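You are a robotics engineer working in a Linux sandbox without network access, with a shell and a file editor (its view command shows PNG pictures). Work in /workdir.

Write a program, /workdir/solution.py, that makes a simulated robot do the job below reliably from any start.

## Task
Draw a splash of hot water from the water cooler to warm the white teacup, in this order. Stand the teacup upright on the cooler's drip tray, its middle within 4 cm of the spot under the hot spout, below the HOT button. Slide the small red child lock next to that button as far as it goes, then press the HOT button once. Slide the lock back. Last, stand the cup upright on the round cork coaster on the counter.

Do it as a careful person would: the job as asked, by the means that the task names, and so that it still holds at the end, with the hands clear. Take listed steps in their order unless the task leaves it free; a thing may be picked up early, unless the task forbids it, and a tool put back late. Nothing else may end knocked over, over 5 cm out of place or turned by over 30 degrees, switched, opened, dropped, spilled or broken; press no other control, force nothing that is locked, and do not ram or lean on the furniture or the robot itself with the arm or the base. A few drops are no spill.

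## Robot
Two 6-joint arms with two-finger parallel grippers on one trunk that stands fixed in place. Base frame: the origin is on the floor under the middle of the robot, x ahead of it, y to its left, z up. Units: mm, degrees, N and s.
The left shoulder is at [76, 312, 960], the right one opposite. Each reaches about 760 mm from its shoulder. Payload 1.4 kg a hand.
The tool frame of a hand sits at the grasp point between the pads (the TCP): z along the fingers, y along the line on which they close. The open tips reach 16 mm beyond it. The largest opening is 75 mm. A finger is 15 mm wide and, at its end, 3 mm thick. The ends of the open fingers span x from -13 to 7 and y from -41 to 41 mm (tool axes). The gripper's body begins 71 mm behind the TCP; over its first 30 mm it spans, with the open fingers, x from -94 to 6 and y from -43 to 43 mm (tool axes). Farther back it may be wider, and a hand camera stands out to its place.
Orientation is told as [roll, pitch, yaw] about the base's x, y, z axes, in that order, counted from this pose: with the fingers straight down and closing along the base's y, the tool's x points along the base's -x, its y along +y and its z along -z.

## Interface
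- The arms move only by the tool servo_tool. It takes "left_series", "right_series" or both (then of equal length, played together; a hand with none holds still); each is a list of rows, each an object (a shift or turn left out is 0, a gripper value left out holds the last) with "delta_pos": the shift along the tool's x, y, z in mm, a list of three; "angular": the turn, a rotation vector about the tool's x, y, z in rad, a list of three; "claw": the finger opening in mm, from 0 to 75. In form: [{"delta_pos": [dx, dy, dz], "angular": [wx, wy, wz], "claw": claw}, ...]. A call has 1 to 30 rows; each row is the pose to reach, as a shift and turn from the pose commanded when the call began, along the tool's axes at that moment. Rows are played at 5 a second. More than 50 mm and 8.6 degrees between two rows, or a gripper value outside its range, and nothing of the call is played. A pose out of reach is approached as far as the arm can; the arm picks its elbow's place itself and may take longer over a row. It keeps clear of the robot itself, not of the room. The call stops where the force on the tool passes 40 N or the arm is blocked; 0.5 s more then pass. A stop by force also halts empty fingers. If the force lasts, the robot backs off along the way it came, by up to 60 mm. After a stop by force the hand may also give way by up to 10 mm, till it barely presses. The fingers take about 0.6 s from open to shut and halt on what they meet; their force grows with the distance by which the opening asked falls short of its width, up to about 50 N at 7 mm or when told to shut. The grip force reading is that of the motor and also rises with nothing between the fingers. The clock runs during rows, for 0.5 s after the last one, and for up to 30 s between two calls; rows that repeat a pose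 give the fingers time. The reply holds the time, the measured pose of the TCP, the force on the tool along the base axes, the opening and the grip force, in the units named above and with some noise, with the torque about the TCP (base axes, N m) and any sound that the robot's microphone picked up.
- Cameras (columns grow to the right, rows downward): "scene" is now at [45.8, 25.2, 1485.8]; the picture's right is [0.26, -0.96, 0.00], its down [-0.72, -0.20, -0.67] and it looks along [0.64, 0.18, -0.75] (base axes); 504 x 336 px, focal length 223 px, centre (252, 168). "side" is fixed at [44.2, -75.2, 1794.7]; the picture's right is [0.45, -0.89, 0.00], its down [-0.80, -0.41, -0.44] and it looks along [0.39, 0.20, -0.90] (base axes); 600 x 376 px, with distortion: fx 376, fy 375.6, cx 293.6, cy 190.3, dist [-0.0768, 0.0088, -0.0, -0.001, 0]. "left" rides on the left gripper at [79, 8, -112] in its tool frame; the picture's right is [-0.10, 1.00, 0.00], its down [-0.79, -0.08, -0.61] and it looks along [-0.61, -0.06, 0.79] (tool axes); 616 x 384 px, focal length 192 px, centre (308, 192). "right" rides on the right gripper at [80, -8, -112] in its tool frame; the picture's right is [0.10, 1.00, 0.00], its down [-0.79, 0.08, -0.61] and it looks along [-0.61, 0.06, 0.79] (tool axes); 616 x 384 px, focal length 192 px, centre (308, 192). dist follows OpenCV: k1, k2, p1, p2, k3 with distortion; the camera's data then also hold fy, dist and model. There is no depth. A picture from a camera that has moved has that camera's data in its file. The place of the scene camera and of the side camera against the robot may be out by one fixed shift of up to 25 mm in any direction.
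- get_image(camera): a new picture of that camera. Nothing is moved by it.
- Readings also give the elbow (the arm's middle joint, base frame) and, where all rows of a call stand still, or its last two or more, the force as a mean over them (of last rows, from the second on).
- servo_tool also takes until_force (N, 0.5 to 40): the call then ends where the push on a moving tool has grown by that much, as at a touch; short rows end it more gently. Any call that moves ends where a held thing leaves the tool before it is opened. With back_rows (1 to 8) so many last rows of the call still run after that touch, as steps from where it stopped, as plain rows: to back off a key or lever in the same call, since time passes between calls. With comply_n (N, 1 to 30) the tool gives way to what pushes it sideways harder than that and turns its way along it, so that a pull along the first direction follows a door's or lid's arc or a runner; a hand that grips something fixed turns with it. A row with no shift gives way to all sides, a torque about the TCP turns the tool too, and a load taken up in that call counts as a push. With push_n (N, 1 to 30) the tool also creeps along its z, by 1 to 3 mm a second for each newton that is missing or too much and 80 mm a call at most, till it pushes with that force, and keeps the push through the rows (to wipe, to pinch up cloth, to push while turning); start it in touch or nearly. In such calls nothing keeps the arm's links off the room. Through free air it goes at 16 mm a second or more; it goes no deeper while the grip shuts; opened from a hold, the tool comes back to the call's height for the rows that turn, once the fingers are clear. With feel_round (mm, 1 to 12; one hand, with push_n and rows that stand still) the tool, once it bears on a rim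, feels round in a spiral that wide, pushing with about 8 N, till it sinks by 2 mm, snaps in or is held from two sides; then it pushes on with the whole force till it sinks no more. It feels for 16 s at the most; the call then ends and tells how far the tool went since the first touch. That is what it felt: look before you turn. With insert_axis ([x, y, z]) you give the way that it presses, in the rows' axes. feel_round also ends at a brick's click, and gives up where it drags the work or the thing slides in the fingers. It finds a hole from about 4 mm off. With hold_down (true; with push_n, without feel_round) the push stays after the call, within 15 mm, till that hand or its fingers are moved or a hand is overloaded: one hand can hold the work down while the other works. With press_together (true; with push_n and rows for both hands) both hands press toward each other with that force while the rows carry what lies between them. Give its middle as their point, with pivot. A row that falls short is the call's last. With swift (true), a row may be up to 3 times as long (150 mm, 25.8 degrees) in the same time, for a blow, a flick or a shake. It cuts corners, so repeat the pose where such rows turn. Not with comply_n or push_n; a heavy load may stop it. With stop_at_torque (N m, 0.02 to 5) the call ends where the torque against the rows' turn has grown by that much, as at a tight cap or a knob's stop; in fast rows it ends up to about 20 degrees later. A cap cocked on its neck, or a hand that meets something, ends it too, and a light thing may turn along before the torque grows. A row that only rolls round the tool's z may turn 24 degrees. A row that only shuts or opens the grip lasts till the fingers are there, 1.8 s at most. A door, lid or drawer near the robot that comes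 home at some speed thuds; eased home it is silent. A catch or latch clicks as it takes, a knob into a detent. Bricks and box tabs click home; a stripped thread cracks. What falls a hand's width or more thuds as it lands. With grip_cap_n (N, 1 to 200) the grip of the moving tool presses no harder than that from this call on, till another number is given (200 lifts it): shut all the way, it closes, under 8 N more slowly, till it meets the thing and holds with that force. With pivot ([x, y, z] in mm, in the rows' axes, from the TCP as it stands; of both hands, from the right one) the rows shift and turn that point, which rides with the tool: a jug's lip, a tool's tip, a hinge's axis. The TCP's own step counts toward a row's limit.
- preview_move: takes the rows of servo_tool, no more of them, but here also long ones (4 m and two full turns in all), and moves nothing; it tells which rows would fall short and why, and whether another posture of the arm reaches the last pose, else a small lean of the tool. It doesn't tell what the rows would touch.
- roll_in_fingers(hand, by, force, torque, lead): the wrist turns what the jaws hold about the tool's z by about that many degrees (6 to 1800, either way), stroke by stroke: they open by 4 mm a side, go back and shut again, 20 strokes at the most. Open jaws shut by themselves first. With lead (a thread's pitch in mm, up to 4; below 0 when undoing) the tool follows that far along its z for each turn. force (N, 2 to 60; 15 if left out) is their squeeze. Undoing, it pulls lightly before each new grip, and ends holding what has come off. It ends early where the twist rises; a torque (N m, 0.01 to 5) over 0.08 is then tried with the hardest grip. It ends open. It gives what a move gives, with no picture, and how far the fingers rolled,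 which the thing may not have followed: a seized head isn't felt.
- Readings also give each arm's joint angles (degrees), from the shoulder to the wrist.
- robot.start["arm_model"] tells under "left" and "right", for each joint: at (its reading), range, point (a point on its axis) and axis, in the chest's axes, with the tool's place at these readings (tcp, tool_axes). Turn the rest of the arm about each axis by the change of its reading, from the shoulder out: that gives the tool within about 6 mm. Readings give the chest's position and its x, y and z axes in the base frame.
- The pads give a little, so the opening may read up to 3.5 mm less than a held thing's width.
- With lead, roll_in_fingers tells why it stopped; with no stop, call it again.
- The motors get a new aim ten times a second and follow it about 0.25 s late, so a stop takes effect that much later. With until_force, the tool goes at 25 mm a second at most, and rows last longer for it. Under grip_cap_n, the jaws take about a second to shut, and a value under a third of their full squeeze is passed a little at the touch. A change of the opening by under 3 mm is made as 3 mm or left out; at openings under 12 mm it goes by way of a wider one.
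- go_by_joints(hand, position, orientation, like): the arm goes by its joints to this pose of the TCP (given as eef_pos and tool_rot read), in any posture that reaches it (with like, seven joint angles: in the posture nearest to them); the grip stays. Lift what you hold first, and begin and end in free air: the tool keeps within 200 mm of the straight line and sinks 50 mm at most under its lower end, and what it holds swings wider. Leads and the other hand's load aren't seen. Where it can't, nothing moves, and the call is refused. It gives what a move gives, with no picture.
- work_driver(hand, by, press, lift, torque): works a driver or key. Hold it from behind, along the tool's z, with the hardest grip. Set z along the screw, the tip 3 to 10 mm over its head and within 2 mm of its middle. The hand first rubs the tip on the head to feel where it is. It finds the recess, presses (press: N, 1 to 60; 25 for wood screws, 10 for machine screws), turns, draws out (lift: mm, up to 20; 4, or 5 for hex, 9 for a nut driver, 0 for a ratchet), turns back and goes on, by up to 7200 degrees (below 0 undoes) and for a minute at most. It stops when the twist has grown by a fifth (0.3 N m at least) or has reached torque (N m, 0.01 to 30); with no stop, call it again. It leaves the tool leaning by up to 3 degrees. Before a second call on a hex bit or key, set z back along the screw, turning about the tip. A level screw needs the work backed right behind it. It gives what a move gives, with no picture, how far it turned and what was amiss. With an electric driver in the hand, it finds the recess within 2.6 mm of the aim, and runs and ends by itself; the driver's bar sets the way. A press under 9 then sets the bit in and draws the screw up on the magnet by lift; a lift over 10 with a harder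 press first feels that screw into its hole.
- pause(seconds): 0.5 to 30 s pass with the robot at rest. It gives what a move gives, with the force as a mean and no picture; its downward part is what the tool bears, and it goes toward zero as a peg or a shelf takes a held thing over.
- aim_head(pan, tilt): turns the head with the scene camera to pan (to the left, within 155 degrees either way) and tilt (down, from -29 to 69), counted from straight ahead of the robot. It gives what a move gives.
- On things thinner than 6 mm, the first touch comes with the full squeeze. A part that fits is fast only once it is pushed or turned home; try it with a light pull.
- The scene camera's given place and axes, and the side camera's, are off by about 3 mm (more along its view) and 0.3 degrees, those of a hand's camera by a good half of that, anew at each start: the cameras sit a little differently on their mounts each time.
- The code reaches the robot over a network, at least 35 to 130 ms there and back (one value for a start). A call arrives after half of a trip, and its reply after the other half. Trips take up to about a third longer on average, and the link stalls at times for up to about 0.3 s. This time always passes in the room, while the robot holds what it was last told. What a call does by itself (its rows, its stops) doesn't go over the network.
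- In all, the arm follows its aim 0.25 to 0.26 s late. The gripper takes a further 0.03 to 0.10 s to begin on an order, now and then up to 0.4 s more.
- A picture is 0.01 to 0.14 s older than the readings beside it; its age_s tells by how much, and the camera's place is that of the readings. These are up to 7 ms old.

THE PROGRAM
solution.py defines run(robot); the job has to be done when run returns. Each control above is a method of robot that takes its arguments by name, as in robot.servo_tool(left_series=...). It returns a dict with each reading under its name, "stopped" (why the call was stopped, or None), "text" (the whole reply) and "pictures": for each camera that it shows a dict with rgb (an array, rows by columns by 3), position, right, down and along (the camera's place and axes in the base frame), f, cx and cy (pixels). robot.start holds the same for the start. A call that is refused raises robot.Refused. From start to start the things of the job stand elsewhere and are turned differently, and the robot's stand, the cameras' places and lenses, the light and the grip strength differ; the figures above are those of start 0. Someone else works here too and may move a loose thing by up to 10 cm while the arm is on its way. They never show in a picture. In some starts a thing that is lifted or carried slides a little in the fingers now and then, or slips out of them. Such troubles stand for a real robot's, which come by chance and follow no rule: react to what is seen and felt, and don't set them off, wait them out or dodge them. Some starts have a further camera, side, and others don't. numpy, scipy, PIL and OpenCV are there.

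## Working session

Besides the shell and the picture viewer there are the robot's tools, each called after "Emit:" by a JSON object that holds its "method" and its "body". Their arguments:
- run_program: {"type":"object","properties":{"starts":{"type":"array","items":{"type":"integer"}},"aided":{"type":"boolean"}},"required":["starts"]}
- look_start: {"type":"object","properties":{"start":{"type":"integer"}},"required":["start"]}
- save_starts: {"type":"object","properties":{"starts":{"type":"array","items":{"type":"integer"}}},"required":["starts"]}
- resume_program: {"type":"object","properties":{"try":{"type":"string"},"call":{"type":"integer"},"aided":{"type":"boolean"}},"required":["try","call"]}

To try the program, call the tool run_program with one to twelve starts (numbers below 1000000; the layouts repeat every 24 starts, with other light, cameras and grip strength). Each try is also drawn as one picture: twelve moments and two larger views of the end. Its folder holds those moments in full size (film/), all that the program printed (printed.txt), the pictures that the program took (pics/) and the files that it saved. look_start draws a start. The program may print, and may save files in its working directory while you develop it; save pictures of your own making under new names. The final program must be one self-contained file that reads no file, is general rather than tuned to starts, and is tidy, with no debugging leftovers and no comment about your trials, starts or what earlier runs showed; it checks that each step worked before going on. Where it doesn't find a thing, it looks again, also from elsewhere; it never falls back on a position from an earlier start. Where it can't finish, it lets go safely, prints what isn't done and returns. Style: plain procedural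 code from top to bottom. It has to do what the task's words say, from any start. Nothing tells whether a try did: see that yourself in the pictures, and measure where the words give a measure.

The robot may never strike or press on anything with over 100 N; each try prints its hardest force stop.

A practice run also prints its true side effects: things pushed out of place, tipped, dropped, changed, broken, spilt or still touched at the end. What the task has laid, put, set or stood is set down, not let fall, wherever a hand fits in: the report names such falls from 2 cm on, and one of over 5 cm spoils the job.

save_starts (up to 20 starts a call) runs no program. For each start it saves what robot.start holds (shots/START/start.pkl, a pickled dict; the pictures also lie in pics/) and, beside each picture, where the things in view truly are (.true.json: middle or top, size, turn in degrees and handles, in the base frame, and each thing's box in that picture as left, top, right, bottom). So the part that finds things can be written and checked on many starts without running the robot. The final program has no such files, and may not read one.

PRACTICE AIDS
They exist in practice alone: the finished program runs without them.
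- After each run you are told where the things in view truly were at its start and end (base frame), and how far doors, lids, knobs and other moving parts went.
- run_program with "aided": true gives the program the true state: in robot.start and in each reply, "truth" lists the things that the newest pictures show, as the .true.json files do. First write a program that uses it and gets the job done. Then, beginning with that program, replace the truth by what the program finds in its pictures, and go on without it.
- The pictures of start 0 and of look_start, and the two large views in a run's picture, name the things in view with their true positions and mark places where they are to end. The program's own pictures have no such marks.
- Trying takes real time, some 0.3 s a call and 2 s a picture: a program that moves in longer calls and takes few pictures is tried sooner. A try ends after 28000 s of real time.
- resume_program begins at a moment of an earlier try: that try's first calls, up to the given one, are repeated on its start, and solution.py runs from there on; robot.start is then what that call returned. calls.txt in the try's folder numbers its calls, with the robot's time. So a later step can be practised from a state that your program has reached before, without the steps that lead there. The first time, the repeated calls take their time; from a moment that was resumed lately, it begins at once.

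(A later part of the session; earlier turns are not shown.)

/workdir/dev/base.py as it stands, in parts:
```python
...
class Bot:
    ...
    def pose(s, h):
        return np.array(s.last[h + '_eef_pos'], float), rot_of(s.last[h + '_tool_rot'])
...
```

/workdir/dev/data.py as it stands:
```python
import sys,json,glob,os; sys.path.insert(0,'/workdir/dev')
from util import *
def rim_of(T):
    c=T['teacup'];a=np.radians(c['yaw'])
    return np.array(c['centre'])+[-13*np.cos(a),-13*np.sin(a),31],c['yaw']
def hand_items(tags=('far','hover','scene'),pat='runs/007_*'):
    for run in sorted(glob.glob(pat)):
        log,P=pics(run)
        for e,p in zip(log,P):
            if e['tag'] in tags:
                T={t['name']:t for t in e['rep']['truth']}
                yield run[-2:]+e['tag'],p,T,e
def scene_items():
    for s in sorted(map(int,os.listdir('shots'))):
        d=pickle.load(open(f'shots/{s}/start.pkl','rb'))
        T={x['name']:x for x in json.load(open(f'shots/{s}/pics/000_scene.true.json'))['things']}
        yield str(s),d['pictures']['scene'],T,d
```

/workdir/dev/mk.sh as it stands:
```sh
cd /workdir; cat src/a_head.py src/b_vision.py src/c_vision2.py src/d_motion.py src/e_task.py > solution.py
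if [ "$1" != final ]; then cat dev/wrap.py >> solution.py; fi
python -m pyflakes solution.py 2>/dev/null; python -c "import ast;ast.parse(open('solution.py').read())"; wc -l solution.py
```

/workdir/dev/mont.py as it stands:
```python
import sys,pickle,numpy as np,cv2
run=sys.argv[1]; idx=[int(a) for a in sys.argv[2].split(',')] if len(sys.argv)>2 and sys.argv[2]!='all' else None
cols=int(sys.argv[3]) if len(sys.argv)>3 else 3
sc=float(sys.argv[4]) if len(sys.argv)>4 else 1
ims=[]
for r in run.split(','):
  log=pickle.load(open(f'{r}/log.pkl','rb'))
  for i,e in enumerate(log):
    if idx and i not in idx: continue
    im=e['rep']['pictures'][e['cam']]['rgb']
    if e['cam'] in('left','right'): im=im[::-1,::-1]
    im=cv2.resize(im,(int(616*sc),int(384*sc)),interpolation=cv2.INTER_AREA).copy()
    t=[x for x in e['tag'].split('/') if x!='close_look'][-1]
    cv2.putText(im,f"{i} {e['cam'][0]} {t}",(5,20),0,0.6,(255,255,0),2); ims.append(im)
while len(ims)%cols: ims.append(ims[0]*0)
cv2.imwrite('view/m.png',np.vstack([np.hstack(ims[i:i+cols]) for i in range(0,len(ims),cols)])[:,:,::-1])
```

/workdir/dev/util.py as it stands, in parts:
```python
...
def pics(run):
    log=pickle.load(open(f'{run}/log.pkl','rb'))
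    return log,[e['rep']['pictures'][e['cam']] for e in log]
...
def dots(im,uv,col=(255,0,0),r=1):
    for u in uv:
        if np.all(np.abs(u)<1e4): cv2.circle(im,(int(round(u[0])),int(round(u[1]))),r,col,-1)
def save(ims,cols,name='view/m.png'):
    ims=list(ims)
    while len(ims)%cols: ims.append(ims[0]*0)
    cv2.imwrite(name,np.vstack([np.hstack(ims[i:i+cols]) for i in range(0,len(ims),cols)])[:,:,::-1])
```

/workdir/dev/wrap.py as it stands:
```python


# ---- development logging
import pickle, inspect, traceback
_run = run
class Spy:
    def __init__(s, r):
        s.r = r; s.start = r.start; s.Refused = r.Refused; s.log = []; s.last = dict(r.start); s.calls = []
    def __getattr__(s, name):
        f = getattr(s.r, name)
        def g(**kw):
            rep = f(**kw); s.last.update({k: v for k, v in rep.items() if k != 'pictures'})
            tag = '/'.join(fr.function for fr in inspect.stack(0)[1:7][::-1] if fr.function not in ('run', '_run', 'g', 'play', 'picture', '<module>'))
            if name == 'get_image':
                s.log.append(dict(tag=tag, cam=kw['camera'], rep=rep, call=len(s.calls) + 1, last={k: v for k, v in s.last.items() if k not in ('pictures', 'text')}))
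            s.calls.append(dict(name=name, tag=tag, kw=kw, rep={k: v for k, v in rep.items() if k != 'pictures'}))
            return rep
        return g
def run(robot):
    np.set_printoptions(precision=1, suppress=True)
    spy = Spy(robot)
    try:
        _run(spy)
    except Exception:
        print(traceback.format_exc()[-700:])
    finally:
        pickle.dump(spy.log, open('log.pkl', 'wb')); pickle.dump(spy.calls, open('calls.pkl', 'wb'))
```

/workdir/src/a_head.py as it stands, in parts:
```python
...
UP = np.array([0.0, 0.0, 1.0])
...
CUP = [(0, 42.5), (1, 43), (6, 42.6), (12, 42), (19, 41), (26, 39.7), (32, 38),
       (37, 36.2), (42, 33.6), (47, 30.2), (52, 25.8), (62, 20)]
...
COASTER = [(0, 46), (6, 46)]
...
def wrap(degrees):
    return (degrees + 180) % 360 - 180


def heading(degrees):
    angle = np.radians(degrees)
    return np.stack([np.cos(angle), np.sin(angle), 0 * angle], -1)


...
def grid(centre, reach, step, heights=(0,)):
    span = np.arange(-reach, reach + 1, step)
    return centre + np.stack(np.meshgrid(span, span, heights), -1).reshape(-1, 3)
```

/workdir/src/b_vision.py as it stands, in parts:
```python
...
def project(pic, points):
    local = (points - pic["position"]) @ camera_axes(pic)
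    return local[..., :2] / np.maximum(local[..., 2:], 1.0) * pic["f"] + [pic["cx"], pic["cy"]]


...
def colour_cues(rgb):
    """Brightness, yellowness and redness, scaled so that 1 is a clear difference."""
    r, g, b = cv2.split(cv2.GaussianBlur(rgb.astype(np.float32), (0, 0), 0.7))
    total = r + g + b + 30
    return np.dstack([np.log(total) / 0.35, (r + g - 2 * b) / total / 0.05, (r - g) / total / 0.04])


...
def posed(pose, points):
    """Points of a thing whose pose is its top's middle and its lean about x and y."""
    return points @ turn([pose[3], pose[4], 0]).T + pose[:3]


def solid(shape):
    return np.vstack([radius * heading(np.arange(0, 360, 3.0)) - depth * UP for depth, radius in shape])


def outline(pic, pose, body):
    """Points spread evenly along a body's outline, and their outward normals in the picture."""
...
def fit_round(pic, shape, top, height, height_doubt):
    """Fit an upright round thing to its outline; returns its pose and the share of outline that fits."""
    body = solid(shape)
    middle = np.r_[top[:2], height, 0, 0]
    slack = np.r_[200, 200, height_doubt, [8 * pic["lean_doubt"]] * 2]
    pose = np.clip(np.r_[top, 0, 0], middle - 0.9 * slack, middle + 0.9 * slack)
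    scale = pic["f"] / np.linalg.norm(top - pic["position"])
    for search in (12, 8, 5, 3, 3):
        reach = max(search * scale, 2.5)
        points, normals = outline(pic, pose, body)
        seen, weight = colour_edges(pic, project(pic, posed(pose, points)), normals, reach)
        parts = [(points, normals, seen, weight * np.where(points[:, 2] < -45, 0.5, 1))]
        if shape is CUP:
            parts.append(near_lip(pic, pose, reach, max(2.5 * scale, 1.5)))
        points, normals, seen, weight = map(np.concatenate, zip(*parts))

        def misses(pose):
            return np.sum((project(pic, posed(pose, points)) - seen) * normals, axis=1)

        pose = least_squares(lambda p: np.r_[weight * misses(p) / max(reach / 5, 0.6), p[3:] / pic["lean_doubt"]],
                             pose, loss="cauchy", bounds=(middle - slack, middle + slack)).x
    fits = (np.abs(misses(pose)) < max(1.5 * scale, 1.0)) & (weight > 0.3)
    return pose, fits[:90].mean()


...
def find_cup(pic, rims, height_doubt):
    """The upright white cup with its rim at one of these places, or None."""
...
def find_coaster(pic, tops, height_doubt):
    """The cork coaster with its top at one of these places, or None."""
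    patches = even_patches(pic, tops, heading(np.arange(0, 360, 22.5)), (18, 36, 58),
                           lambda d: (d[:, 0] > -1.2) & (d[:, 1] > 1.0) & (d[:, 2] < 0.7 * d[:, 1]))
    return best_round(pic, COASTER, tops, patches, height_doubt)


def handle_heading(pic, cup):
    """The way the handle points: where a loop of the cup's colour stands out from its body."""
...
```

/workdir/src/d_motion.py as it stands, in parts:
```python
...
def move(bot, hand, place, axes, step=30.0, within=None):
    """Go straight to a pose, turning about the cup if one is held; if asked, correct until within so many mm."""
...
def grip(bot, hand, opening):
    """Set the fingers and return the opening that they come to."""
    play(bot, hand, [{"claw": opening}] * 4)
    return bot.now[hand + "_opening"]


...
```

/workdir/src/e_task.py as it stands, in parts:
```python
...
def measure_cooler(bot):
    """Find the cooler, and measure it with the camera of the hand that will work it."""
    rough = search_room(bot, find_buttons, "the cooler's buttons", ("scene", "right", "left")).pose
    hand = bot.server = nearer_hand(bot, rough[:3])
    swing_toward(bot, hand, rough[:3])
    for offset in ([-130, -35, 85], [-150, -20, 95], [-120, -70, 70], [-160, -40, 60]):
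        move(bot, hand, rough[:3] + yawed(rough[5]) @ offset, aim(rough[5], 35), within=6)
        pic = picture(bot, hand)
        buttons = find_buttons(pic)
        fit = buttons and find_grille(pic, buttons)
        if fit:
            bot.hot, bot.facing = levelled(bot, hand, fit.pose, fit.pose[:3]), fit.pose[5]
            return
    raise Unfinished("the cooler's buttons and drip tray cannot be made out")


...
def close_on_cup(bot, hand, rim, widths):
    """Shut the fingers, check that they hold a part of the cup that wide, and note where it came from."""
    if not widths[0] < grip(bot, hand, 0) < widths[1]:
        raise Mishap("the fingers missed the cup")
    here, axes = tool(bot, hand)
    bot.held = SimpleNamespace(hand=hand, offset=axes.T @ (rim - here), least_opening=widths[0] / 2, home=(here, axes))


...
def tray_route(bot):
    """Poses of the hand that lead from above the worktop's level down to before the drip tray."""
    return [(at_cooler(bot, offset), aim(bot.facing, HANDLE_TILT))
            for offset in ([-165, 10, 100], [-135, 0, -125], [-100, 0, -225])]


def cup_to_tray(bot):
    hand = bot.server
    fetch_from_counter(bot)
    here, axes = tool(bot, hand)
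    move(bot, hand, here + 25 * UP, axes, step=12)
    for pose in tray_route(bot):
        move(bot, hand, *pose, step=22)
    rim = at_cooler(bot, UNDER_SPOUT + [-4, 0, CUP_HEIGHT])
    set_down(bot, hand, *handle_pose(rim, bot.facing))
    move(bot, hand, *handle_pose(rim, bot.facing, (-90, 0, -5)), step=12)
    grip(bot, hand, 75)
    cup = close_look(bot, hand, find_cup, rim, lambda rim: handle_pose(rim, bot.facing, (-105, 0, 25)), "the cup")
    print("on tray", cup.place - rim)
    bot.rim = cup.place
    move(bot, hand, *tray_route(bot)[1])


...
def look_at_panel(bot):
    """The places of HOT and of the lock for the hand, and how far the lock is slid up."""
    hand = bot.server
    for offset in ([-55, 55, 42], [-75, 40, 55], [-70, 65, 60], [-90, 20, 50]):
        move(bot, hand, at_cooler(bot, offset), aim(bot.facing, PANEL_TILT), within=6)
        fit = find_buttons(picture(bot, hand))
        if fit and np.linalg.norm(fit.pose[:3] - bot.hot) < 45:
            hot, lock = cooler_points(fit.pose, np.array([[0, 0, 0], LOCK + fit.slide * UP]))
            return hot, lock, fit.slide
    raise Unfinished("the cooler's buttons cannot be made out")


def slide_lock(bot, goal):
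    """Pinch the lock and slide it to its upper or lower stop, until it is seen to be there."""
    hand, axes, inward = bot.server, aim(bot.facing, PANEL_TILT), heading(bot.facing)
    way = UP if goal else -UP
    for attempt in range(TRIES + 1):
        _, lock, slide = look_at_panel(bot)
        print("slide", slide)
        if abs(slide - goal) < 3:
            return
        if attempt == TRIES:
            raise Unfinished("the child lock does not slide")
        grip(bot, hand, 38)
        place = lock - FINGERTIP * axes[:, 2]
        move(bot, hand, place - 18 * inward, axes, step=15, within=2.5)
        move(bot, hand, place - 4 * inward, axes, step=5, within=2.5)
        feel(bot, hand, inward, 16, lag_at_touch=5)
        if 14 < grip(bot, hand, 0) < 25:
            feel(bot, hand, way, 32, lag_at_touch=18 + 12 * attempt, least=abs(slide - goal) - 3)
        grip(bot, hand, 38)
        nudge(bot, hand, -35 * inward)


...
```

View /workdir/view/m.png

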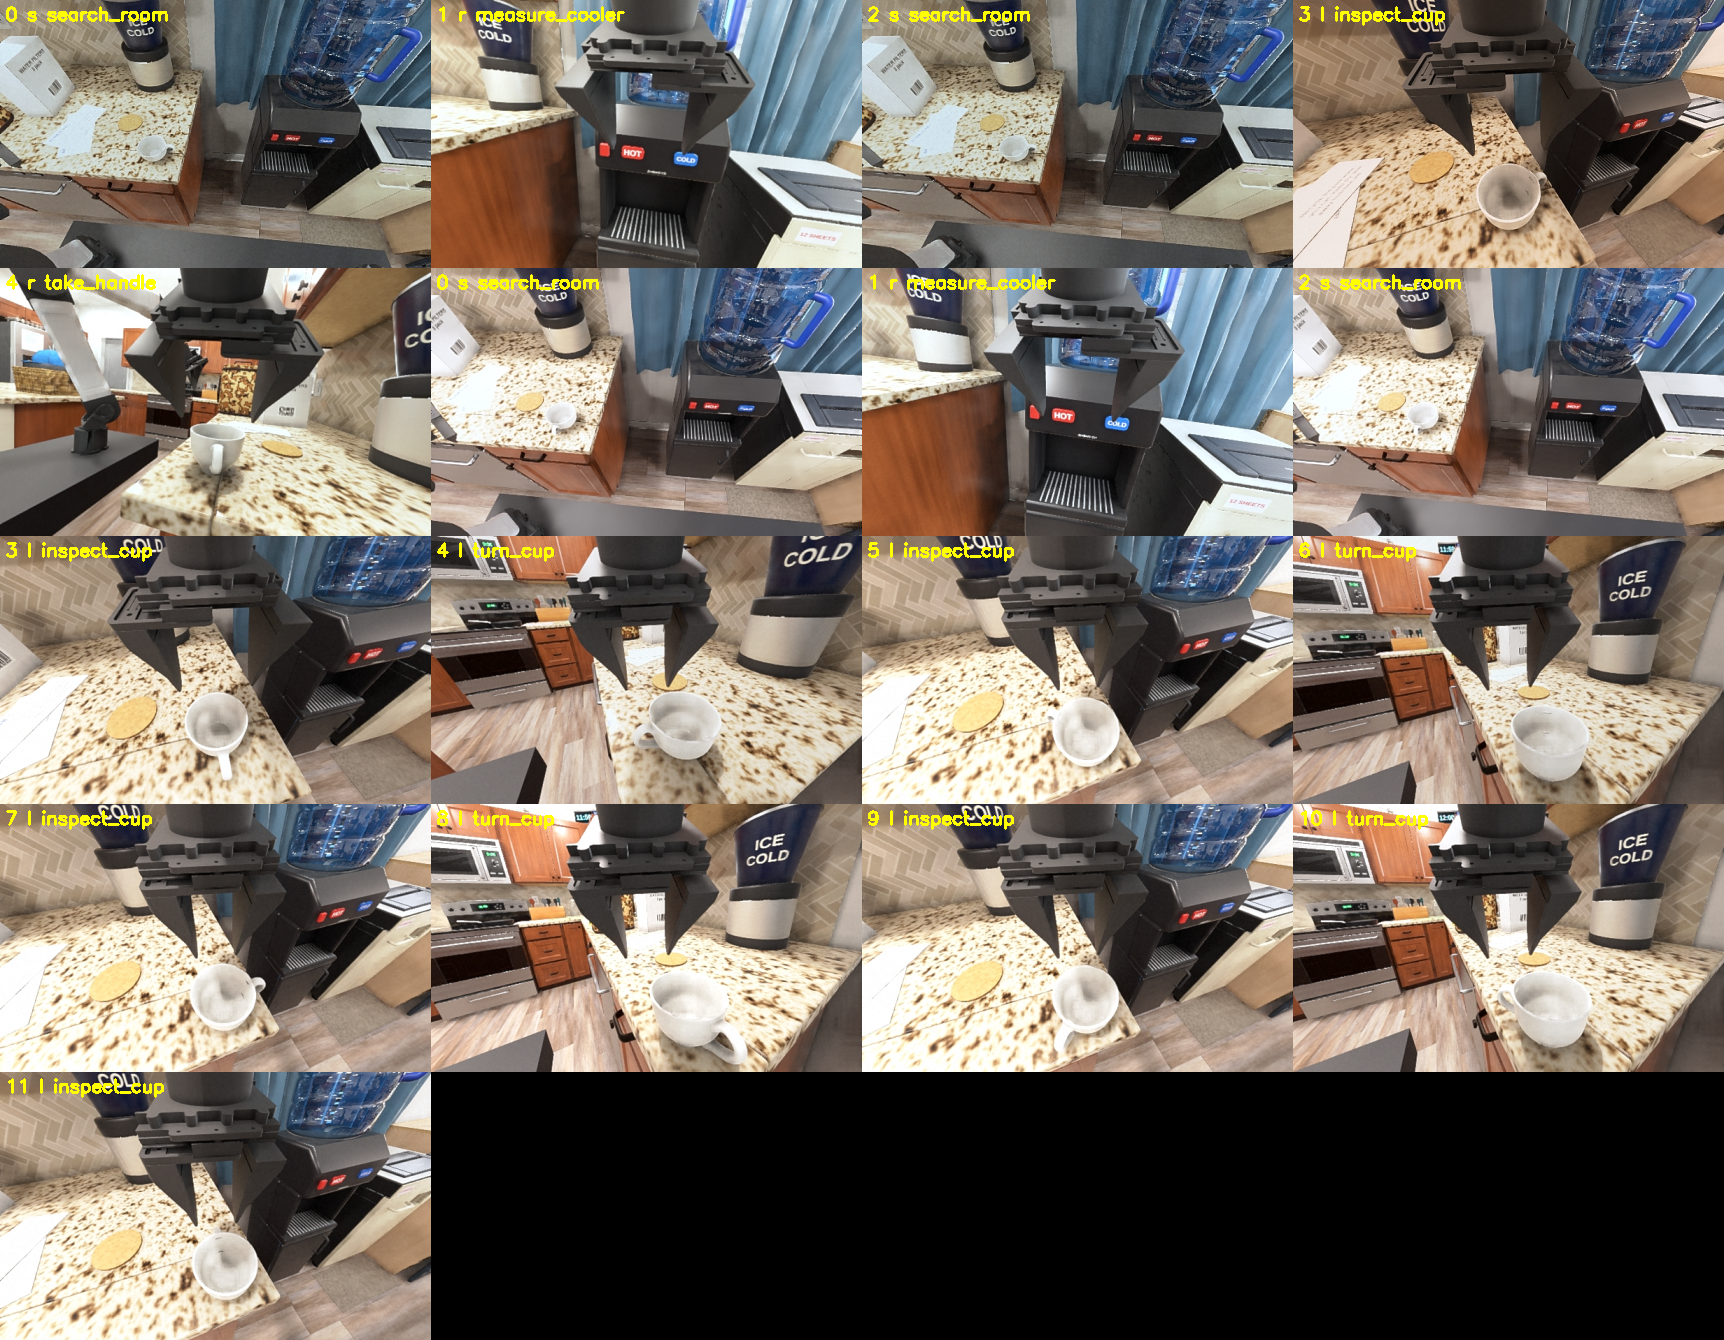

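```bash
cd /workdir; cat > dev/ev.py <<'E'
import sys; sys.path.insert(0,'/workdir/dev')
from data import *
import time
exec(''.join(open(f).read() for f in sorted(glob.glob('/workdir/src/*.py'))))
np.set_printoptions(precision=1,suppress=True,linewidth=170)
def prep(p):
    p=dict(p)
    for k in('position','right','down','along'): p[k]=np.array(p[k],float)
    p['cues']=colour_cues(p['rgb']); p['lean_doubt']=2 if p['cx']==308 else 0.05
    return p
def items(pat,word):
    for run in sorted(sum((glob.glob('/workdir/runs/'+q) for q in pat.split(',')),[])):
        if not os.path.exists(run+'/log.pkl'): continue
        log,P=pics(run)
        for i,(e,p) in enumerate(zip(log,P)):
            t=[x for x in e['tag'].split('/') if x!='close_look'][-1]
            if t in word.split(','):
                yield f"{run.split('/')[-1].replace('start','')}:{i}",t,prep(p),{x['name']:x for x in e['rep'].get('truth',[])},e
def crop(p,c,size=260,mm=190):
    s=size/(mm*p['f']/np.linalg.norm(c-p['position']));u=project(p,c);k=-s if p['cx']==308 else s
    A=np.array([[k,0,size/2-k*u[0]],[0,k,size/2-k*u[1]]])
    return cv2.warpAffine(p['rgb'],A,(size,size),flags=cv2.INTER_CUBIC),lambda uv:uv@A[:,:2].T+A[:,2]
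E
python - <<'E'
import sys; sys.path.insert(0,'/workdir/dev')
from ev import *
for n,t,p,T,e in items('012*','take_handle,inspect_cup,turn_cup'):
    rim,yaw=rim_of(T);c=find_cup(p,grid(rim,140,7,(-15,0,15)),35)
    print(n,t,rim,yaw,c and (c.top-rim,c.pose[3:],round(c.share,2),round(c.score,2),handle_heading(p,c)[0]),e['last'][e['cam']+'_eef_pos'])
E
```

```text
012_48:3 inspect_cup [384.7 239.8 972. ] -80.0 (array([-4.8, -0.8,  2.7]), array([0.2, 2.2]), np.float64(0.89), np.float32(1.33), np.float64(-84.0)) [384.8, 235.3, 1053.1]
012_48:4 take_handle [384.7 239.8 972. ] -80.0 (array([-113.6,   52.9,   -1.5]), array([-12. ,   3.8]), np.float64(0.52), np.float32(1.03), np.float64(66.0)) [391.2, 159.8, 1025.7]
012_49:3 inspect_cup [392.  299.5 972. ] 178.0 (array([-0.3, -4.2,  7.8]), array([-3.7, -3. ]), np.float64(0.9), np.float32(1.29), np.float64(15.0)) [389.8, 293.7, 1052.0]
012_49:4 turn_cup [392.  299.5 972. ] 178.0 (array([ 7.9,  0.3, 12.1]), array([-1.9, -6.4]), np.float64(0.78), np.float32(1.32), np.float64(-180.0)) [351.8, 308.7, 1034.6]
012_49:5 inspect_cup [344.3 269.3 972. ] 48.0 (array([ 1.8, -5.4,  8. ]), array([-2.9, -2.9]), np.float64(0.88), np.float32(1.42), np.float64(24.0)) [359.2, 270.5, 1052.9]
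012_49:6 turn_cup [344.3 269.3 972. ] 48.0 (array([ 9.2, -5. , 10.7]), array([-3.6, -6.9]), np.float64(0.68), np.float32(1.4), np.float64(126.0)) [306.5, 281.3, 1040.2]
012_49:7 inspect_cup [349.2 271.  972. ] -91.0 (array([ 1.3, -7.2,  8.4]), array([-2.9, -2.7]), np.float64(0.91), np.float32(1.22), np.float64(24.0)) [358.5, 270.7, 1052.8]
012_49:8 turn_cup [349.2 271.  972. ] -91.0 (array([ 9. , -5.7, 10.2]), array([-3.8, -7.1]), np.float64(0.6), np.float32(1.19), np.float64(-87.0)) [311.7, 281.9, 1037.0]
012_49:9 inspect_cup [347.9 268.5 972. ] 133.0 (array([ 0.2, -5.7,  8.7]), array([-3.8, -1.9]), np.float64(0.84), np.float32(1.31), np.float64(24.0)) [358.4, 269.8, 1054.0]
012_49:10 turn_cup [347.9 268.5 972. ] 133.0 (array([ 8. , -4.3, 10.3]), array([-3.5, -6.3]), np.float64(0.64), np.float32(1.31), np.float64(135.0)) [309.5, 281.1, 1036.6]
012_49:11 inspect_cup [347.1 269.6 972. ] -7.0 (array([ 2.1, -6.5,  7.8]), array([-5., -3.]), np.float64(0.84), np.float32(1.38), np.float64(-3.0)) [358.8, 271.4, 1053.7]
```

```bash
cd /workdir; python - <<'E'
s=open('src/e_task.py').read()
s=s.replace('''    for offset in ([-130, -35, 85], [-150, -20, 95], [-120, -70, 70], [-160, -40, 60]):''','''    grip(bot, hand, 0)
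    for offset in ([-130, -55, 90], [-150, -45, 110], [-115, -70, 100], [-165, -55, 85]):''')
s=s.replace("([-55, 55, 42], [-75, 40, 55], [-70, 65, 60], [-90, 20, 50])","([-55, 63, 48], [-75, 45, 62], [-70, 70, 65], [-90, 20, 60])")
s=s.replace('''    hand = bot.server
    for offset in ([-55, 63''','''    hand = bot.server
    grip(bot, hand, 38)
    for offset in ([-55, 63''')
s=s.replace('''        grip(bot, hand, 38)
        place = lock''','''        place = lock''')
s=s.replace('''            grip(bot, hand, 38)
            return''','''            return''')
s=s.replace("    move(bot, hand, *tray_route(bot)[1])\n","    for pose in tray_route(bot)[1::-1]:\n        move(bot, hand, *pose)\n")
open('src/e_task.py','w').write(s)
s=open('dev/wrap.py').read()
s=s.replace('''    spy = Spy(robot)
''','''    spy = Spy(robot)
    if CHEAT:
        def true_cup():
            c = [t for t in spy.last['truth'] if t['name'] == 'teacup'][0]
            return np.array(c['centre']) - 13 * heading(np.array(c['yaw'])) + 31 * UP, c['yaw']
        def cheat_cup(pic, rims, doubt):
            rim = true_cup()[0]
            fits = [fit_round(pic, CUP, rim + d, rim[2], min(doubt, 22)) for d in grid(np.zeros(3), 7, 14, (-7, 7))]
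            pose, share = max(fits, key=lambda f: f[1])
            return SimpleNamespace(top=pose[:3], pose=pose, share=share)
        globals()['find_cup'] = cheat_cup
        globals()['handle_heading'] = lambda pic, cup: (true_cup()[1], None)
''').replace("_run = run","_run = run\nCHEAT = True").replace("[-700:]","[-350:]")
open('dev/wrap.py','w').write(s)
E
sh dev/mk.sh
```

```text
878 solution.py
```

Emit:
{"method": "run_program", "body": {"starts": [48,49,68], "aided": true}}

```text
start 48: the program ran to its end; ended at 179 s after 161 calls; force stops 1, the hardest at 46 N; side effects: water cooler guard is still touched; picture: runs/013_start48/film.png
truly, at the start (base frame, mm): teacup middle [387.0, 227.0, 941.0], turned -80.0 degrees; tray under the hot spout top [585.0, -230.0, 600.0], turned -90.0 degrees; water cooler child lock middle [512.0, -165.0, 900.0], slid to -0.0 (shut 0.0, open 22.0); water cooler hot button middle [516.0, -230.0, 900.0], slid to -0.0 (shut 0.0, open 3.0); cork coaster middle [527.0, 378.0, 913.0], turned 36.0 degrees; water bill envelope middle [465.0, 550.0, 911.0], turned 20.0 degrees; power bill envelope middle [495.0, 570.0, 914.0], turned -10.0 degrees; dishwasher start button middle [316.0, 681.0, 815.0], slid to -0.0 (shut 0.0, open 3.0); dishwasher cancel button middle [316.0, 751.0, 815.0], slid to -0.0 (shut 0.0, open 3.0); end cabinet drawer middle [518.0, 379.0, 776.0], slid to 0.0 (shut 0.0, open 420.0); empty five-gallon jug middle [690.0, -300.0, 1242.0], turned 0.0 degrees
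truly, at the end (base frame, mm): teacup middle [583.0, -233.0, 631.0], turned -178.0 degrees; tray under the hot spout top [585.0, -230.0, 600.0], turned -90.0 degrees; water cooler child lock middle [512.0, -165.0, 920.0], slid to 20.0 (shut 0.0, open 22.0); water cooler hot button middle [516.0, -230.0, 900.0], slid to -0.0 (shut 0.0, open 3.0); cork coaster middle [527.0, 378.0, 913.0], turned 36.0 degrees; water cooler cold button middle [516.0, -350.0, 900.0], slid to -0.0 (shut 0.0, open 3.0); water bill envelope middle [465.0, 550.0, 911.0], turned 20.0 degrees; dishwasher start button middle [316.0, 681.0, 815.0], slid to -0.0 (shut 0.0, open 3.0); power bill envelope middle [495.0, 570.0, 914.0], turned -10.0 degrees; dishwasher cancel button middle [316.0, 751.0, 815.0], slid to -0.0 (shut 0.0, open 3.0); empty five-gallon jug middle [690.0, -300.0, 1242.0], turned 0.0 degrees; end cabinet drawer middle [518.0, 379.0, 776.0], slid to 0.0 (shut 0.0, open 420.0)
truly, parts that move: water cooler child lock slides from 0 (shut) to 22 (open) mm: -0 at the start, -0 to 22 on the way, 20 at the end; water cooler hot button slides from 0 (shut) to 3 (open) mm: -0 at the start, -0 to 3 on the way, -0 at the end; dishwasher start button slides from 0 (shut) to 3 (open) mm: -0 at the start, -0 to -0 on the way, -0 at the end; dishwasher cancel button slides from 0 (shut) to 3 (open) mm: -0 at the start, -0 to -0 on the way, -0 at the end; end cabinet drawer slides from 0 (shut) to 420 (open) mm: 0 at the start, 0 to 0 on the way, 0 at the end; water cooler cold button slides from 0 (shut) to 3 (open) mm: -0 at the start, -0 to -0 on the way, -0 at the end; water cooler door turns from 0 (shut) to 100 (open) degrees: 0 at the start, 0 to 0 on the way, 0 at the end
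on tray [-0.   3.2  0.7]
slide -0.9683046616766612
slide 21.092487428103507
slide 21.180564596192955
^^^^^^^^^^^^^^^^^^^^^^^^^^^^^^^^
  File "solution.py", line 417, in play
    raise Mishap(f"the {hand} arm was stopped ({reply['stopped']})")
<run_path>.Mishap: the right arm was stopped (stopped in row 1 (right hand): the force on the tool passed its limit at 46 N (the readings are from after the stop); the commanded pose is now the measured one)

start 49: the program ran to its end; ended at 37 s after 28 calls; force stops 0; side effects: none; picture: runs/013_start49/film.png
truly, at the start (base frame, mm): teacup middle [379.0, 300.0, 941.0], turned 178.0 degrees; tray under the hot spout top [585.0, -180.0, 600.0], turned -90.0 degrees; water cooler child lock middle [512.0, -115.0, 900.0], slid to -0.0 (shut 0.0, open 22.0); water cooler hot button middle [516.0, -180.0, 900.0], slid to -0.0 (shut 0.0, open 3.0); cork coaster middle [469.0, 456.0, 913.0], turned 37.0 degrees; water cooler cold button middle [516.0, -300.0, 900.0], slid to -0.0 (shut 0.0, open 3.0); dishwasher start button middle [316.0, 731.0, 815.0], slid to -0.0 (shut 0.0, open 3.0); water bill envelope middle [510.0, 666.0, 911.0], turned 20.0 degrees; end cabinet drawer middle [518.0, 429.0, 776.0], slid to 0.0 (shut 0.0, open 420.0); power bill envelope middle [540.0, 686.0, 914.0], turned -10.0 degrees; dishwasher cancel button middle [316.0, 801.0, 815.0], slid to -0.0 (shut 0.0, open 3.0); empty five-gallon jug middle [690.0, -250.0, 1242.0], turned 0.0 degrees
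truly, at the end (base frame, mm): teacup middle [448.0, 263.0, 941.0], turned 177.0 degrees; tray under the hot spout top [585.0, -180.0, 600.0], turned -90.0 degrees; water cooler child lock middle [512.0, -115.0, 900.0], slid to -0.0 (shut 0.0, open 22.0); water cooler hot button middle [516.0, -180.0, 900.0], slid to -0.0 (shut 0.0, open 3.0); cork coaster middle [469.0, 456.0, 913.0], turned 37.0 degrees; end cabinet drawer middle [518.0, 429.0, 776.0], slid to 0.0 (shut 0.0, open 420.0); canister lid middle [810.0, 410.0, 1082.0], turned 0.0 degrees; steel canister middle [810.0, 410.0, 985.0], turned -90.0 degrees; water bill envelope middle [510.0, 666.0, 911.0], turned 20.0 degrees; tin pail middle [810.0, 410.0, 1192.0], turned -30.0 degrees; power bill envelope middle [540.0, 686.0, 914.0], turned -10.0 degrees; water cooler cold button middle [516.0, -300.0, 900.0], slid to -0.0 (shut 0.0, open 3.0)
truly, parts that move: water cooler child lock slides from 0 (shut) to 22 (open) mm: -0 at the start, -0 to -0 on the way, -0 at the end; water cooler hot button slides from 0 (shut) to 3 (open) mm: -0 at the start, -0 to -0 on the way, -0 at the end; water cooler cold button slides from 0 (shut) to 3 (open) mm: -0 at the start, -0 to -0 on the way, -0 at the end; dishwasher start button slides from 0 (shut) to 3 (open) mm: -0 at the start, -0 to -0 on the way, -0 at the end; end cabinet drawer slides from 0 (shut) to 420 (open) mm: 0 at the start, 0 to 0 on the way, 0 at the end; dishwasher cancel button slides from 0 (shut) to 3 (open) mm: -0 at the start, -0 to -0 on the way, -0 at the end
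ine 712, in cup_to_tray
    fetch_from_counter(bot)
    ~~~~~~~~~~~~~~~~~~^^^^^
  File "solution.py", line 694, in fetch_from_counter
    rim = turn_cup(bot, hand, rim, handle, spot, outward(bot, bot.server, spot) + 172)
  File "solution.py", line 672, in turn_cup
    raise Mishap("the cup has been moved")
<run_path>.Mishap: the cup has been moved

start 68: the program ran to its end; ended at 220 s after 197 calls; force stops 0; side effects: none; picture: runs/013_start68/film.png
truly, at the start (base frame, mm): teacup middle [434.0, -289.0, 941.0], turned 111.0 degrees; tray under the hot spout top [286.0, -753.0, 600.0], turned -135.0 degrees; water cooler child lock middle [281.0, -656.0, 900.0], slid to -0.0 (shut 0.0, open 22.0); water cooler hot button middle [238.0, -704.0, 900.0], slid to -0.0 (shut 0.0, open 3.0); cork coaster middle [600.0, -142.0, 913.0], turned 140.0 degrees; water cooler cold button middle [153.0, -789.0, 900.0], slid to -0.0 (shut 0.0, open 3.0); dishwasher start button middle [740.0, 81.0, 815.0], slid to -0.0 (shut 0.0, open 3.0)
truly, at the end (base frame, mm): teacup middle [618.0, -142.0, 947.0], turned -162.0 degrees; tray under the hot spout top [286.0, -753.0, 600.0], turned -135.0 degrees; water cooler child lock middle [281.0, -656.0, 900.0], slid to -0.0 (shut 0.0, open 22.0); water cooler hot button middle [238.0, -704.0, 900.0], slid to -0.0 (shut 0.0, open 3.0); cork coaster middle [600.0, -142.0, 913.0], turned 140.0 degrees; water cooler cold button middle [153.0, -789.0, 900.0], slid to -0.0 (shut 0.0, open 3.0); empty five-gallon jug middle [311.0, -877.0, 1242.0], turned -45.0 degrees
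truly, parts that move: water cooler child lock slides from 0 (shut) to 22 (open) mm: -0 at the start, -0 to 22 on the way, -0 at the end; water cooler hot button slides from 0 (shut) to 3 (open) mm: -0 at the start, -0 to 3 on the way, -0 at the end; water cooler cold button slides from 0 (shut) to 3 (open) mm: -0 at the start, -0 to -0 on the way, -0 at the end; dishwasher start button slides from 0 (shut) to 3 (open) mm: -0 at the start, -0 to -0 on the way, -0 at the end; end cabinet drawer slides from 0 (shut) to 420 (open) mm: 0 at the start, 0 to 0 on the way, 0 at the end; water cooler door turns from 0 (shut) to 100 (open) degrees: 0 at the start, 0 to 0 on the way, 0 at the end
on tray [-6.2 -5.1 -0.5]
slide -0.32788641375660843
slide 20.54467846416591
slide 20.691089457481045
slide -0.5409457777638721
on coaster [  3.6  -4.4 -19. ]
```

```bash
cd /workdir; cat > dev/calls.py <<'E'
import sys,pickle,numpy as np
C=pickle.load(open(sys.argv[1]+'/calls.pkl','rb'));a,b=int(sys.argv[2]),int(sys.argv[3]) if len(sys.argv)>3 else 10**6
if a<0:a+=len(C)
for i,c in enumerate(C):
    if not a<=i+1<=b: continue
    r=c['rep'];t='/'.join(c['tag'].split('/')[-2:])
    if c['name']!='servo_tool': print(i+1,c['name'],t);continue
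    h=[k for k in c['kw'] if 'series' in k][0].split('_')[0]
    print(i+1,h[0],t,*np.round(r[h+'_eef_pos'],1),'F',*np.round(r[h+'_contact_force']).astype(int),'o',r[h+'_opening'],r.get('heard') or '',(r['stopped'] or '')[:90])
E
python dev/calls.py runs/013_start48 100 161 | awk 'NR<26||NR>40'; python dev/mont.py runs/013_start48,runs/013_start68 5,6,7,8,9,11,12,13,14,15,16,17,18 5 0.62
```

```text
100 r slide_lock/grip 501.7 -164.4 903.6 F -6 -2 3 o 19.9  
101 r feel/nudge 501.6 -164.3 903.8 F -7 -2 1 o 19.9  
102 r feel/nudge 501.7 -164.3 904.0 F -6 -2 -1 o 19.9  
103 r feel/nudge 501.7 -164.4 904.1 F -4 -3 -3 o 19.7  
104 r feel/nudge 501.6 -164.3 904.3 F -3 -1 -4 o 19.7  
105 r feel/nudge 501.5 -164.1 904.6 F -1 -1 -4 o 19.7  
106 r feel/nudge 501.5 -163.5 905.2 F 1 0 -6 o 19.7  
107 r feel/nudge 501.3 -163.3 910.4 F 0 0 -4 o 19.7  
108 r feel/nudge 501.1 -163.1 913.7 F 0 0 -3 o 19.4  
109 r feel/nudge 501.1 -163.3 918.0 F -2 0 -4 o 19.4  
110 r feel/nudge 501.4 -163.6 920.8 F -3 -1 -4 o 19.4  
111 r feel/nudge 501.3 -163.3 924.2 F -1 -2 -3 o 19.4  
112 r feel/nudge 501.5 -163.4 926.7 F -4 -2 -3 o 19.4 click 
113 r feel/nudge 501.3 -163.0 927.0 F -2 0 -6 o 19.4  
114 r feel/nudge 500.9 -162.7 927.7 F 1 0 -9 o 19.4  
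115 r feel/nudge 501.0 -163.0 927.8 F 3 1 -8 o 19.4  
116 r feel/nudge 501.2 -164.0 926.7 F -1 0 4 o 19.4  
117 r slide_lock/grip 501.0 -170.1 927.1 F -5 -2 3 o 38.2  
118 r slide_lock/nudge 470.9 -164.7 924.1 F 6 2 0 o 38.4  
119 r look_at_panel/grip 471.1 -164.6 924.6 F 3 0 -1 o 38.4  
120 r look_at_panel/move 463.7 -169.5 955.5 F 3 2 0 o 38.4  
121 r look_at_panel/move 462.5 -170.8 952.0 F -1 1 1 o 38.4  
122 get_image slide_lock/look_at_panel
123 r look_at_panel/grip 462.4 -170.8 951.9 F -2 0 0 o 38.4  
124 r look_at_panel/move 462.6 -170.7 950.4 F -1 0 2 o 38.4  
140 r slide_lock/move 495.7 -160.7 930.4 F -4 0 2 o 37.9  
141 r slide_lock/move 496.2 -161.9 929.4 F -2 0 2 o 37.9  
142 r feel/nudge 497.3 -162.8 926.9 F -5 -2 2 o 37.9  
143 r feel/nudge 500.7 -162.2 927.6 F -6 -2 1 o 37.9  
144 r feel/nudge 501.7 -162.8 926.8 F -8 -2 1 o 37.9  
145 r feel/nudge 502.1 -162.7 926.8 F -12 -3 2 o 37.9  
146 r feel/nudge 501.9 -162.7 926.6 F -10 -3 5 o 37.9  
147 r slide_lock/grip 502.4 -164.7 926.4 F -11 -2 4 o 19.7  
148 r feel/nudge 502.4 -164.7 926.1 F -12 -3 6 o 19.7  
149 r feel/nudge 502.4 -164.7 925.9 F -11 -3 8 o 19.7  
150 r feel/nudge 502.2 -164.5 925.6 F -11 -3 9 o 19.7  
151 r feel/nudge 502.3 -164.4 925.2 F -13 -5 10 o 19.7  
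152 r feel/nudge 502.4 -164.4 924.8 F -16 -4 12 o 19.7  
153 r feel/nudge 502.5 -164.4 924.4 F -18 -5 14 o 19.4  
154 r feel/nudge 502.7 -164.4 924.2 F -21 -6 14 o 19.4  
155 r feel/nudge 502.8 -164.3 923.8 F -23 -8 15 o 19.4  
156 r feel/nudge 502.7 -164.5 923.2 F -24 -7 16 o 19.4  
157 r feel/nudge 502.7 -164.3 922.9 F -26 -7 17 o 19.4  
158 r feel/nudge 503.1 -164.0 922.8 F -29 -8 17 o 19.7  
159 r feel/nudge 503.2 -164.0 922.4 F -30 -10 19 o 19.7  
160 r feel/nudge 503.2 -163.9 921.8 F -33 -10 20 o 19.7  
161 r feel/nudge 502.1 -164.4 924.5 F -3 -2 2 o 19.7  stopped in row 1 (right hand): the force on the tool passed its limit at 46 N (the reading
```

View /workdir/view/m.png

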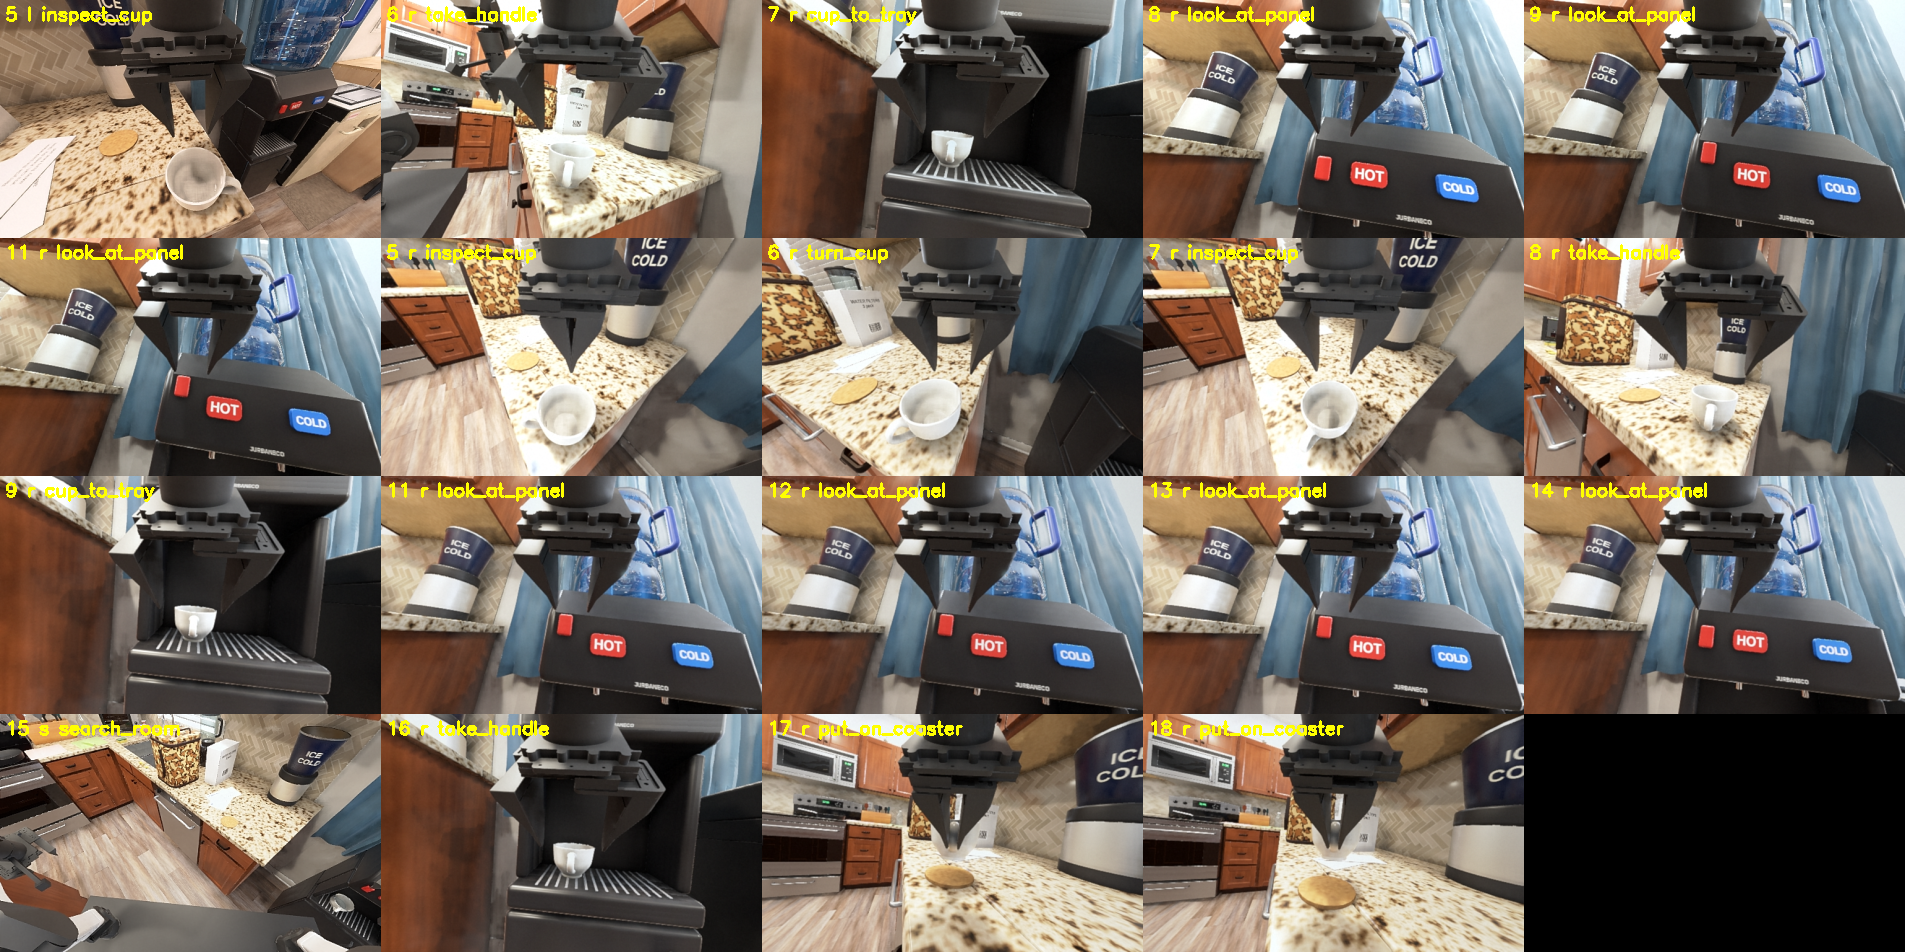

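```bash
cd /workdir; python - <<'E'
import sys; sys.path.insert(0,'/workdir/dev')
from ev import *
ims=[]
for n,t,p,T,e in items('013*68','put_on_coaster'):
    rim,yaw=rim_of(T);co=np.array(T['cork coaster']['centre'])+[0,0,3];c=find_coaster(p,grid(co,140,7,(-15,0,15)),35)
    print(n,t,rim,T['teacup']['tilt'],c and (c.top-co,c.pose[3:],round(c.share,2),round(c.score,2)),e['last'][e['cam']+'_eef_pos'],e['last']['right_opening'])
    im,f=crop(p,co,500);
    if c: dots(im,f(project(p,posed(c.pose,outline(p,c.pose,solid(COASTER))[0]))),(255,0,0),1)
    ims.append(im)
save(ims,3)
E
python dev/calls.py runs/013_start68 -22
```

```text
013_68:17 put_on_coaster [ 592.3 -145.8 1011. ] 5 (array([10.1,  3.9,  6.9]), array([3.3, 0.2]), np.float64(0.74), np.float32(1.65)) [523.5, -168.1, 996.1] 10.9
013_68:18 put_on_coaster [ 622.3 -137.8 1022. ] 5 (array([12. ,  7.5,  5.8]), array([2.4, 2.6]), np.float64(0.82), np.float32(1.44)) [553.2, -158.6, 1006.3] 10.9
013_68:19 put_on_coaster [ 630.4 -138.   978. ] 0 (array([6. , 8.2, 6.3]), array([2.5, 0.8]), np.float64(0.71), np.float32(0.87)) [539.4, -160.5, 1038.9] 74.9
175 r close_look/move 555.6 -159.1 1010.1 F -9 -2 -5 o 10.9  
176 r close_look/move 555.3 -158.6 1010.1 F 2 0 -1 o 10.9  
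177 r close_look/move 553.2 -158.6 1006.3 F -3 -1 -1 o 10.9  
178 get_image put_on_coaster/close_look
179 r set_down/move 557.0 -156.3 986.2 F -2 -2 1 o 10.9  
180 r set_down/nudge 557.3 -156.3 977.7 F 0 -1 0 o 10.9  
181 r feel/nudge 557.5 -156.2 975.9 F 0 0 1 o 10.9  
182 r feel/nudge 557.7 -156.0 972.6 F 1 -1 0 o 10.9  
183 r feel/nudge 557.9 -156.0 969.8 F 2 0 0 o 10.9  
184 r feel/nudge 559.0 -155.5 966.6 F 2 0 0 o 10.9  
185 r feel/nudge 560.0 -156.0 965.3 F 4 1 0 o 10.9  
186 r feel/nudge 560.9 -155.4 964.6 F 0 -1 0 o 10.9  
187 r feel/nudge 561.8 -154.6 963.6 F 2 1 2 o 10.9  
188 r feel/nudge 563.1 -154.1 963.0 F 0 0 2 o 10.9  
189 r feel/nudge 563.1 -154.1 963.3 F -3 -2 -3 o 10.9  
190 r set_down/grip 566.9 -153.4 967.0 F -2 -1 -1 o 55.4  
191 r put_on_coaster/move 542.7 -159.6 994.3 F 2 0 -1 o 55.4  
192 r put_on_coaster/grip 540.9 -160.1 992.8 F -1 -1 -2 o 74.9  
193 r close_look/move 539.4 -160.5 1038.9 F 0 -1 -2 o 74.9  
194 get_image put_on_coaster/close_look
195 r park/move 379.1 -205.7 1054.6 F 5 0 1 o 74.9  
196 r park/move 330.7 -396.5 1051.2 F -1 2 -1 o 74.9  
197 r park/move 213.5 -520.1 1049.6 F 2 2 0 o 74.9  
```

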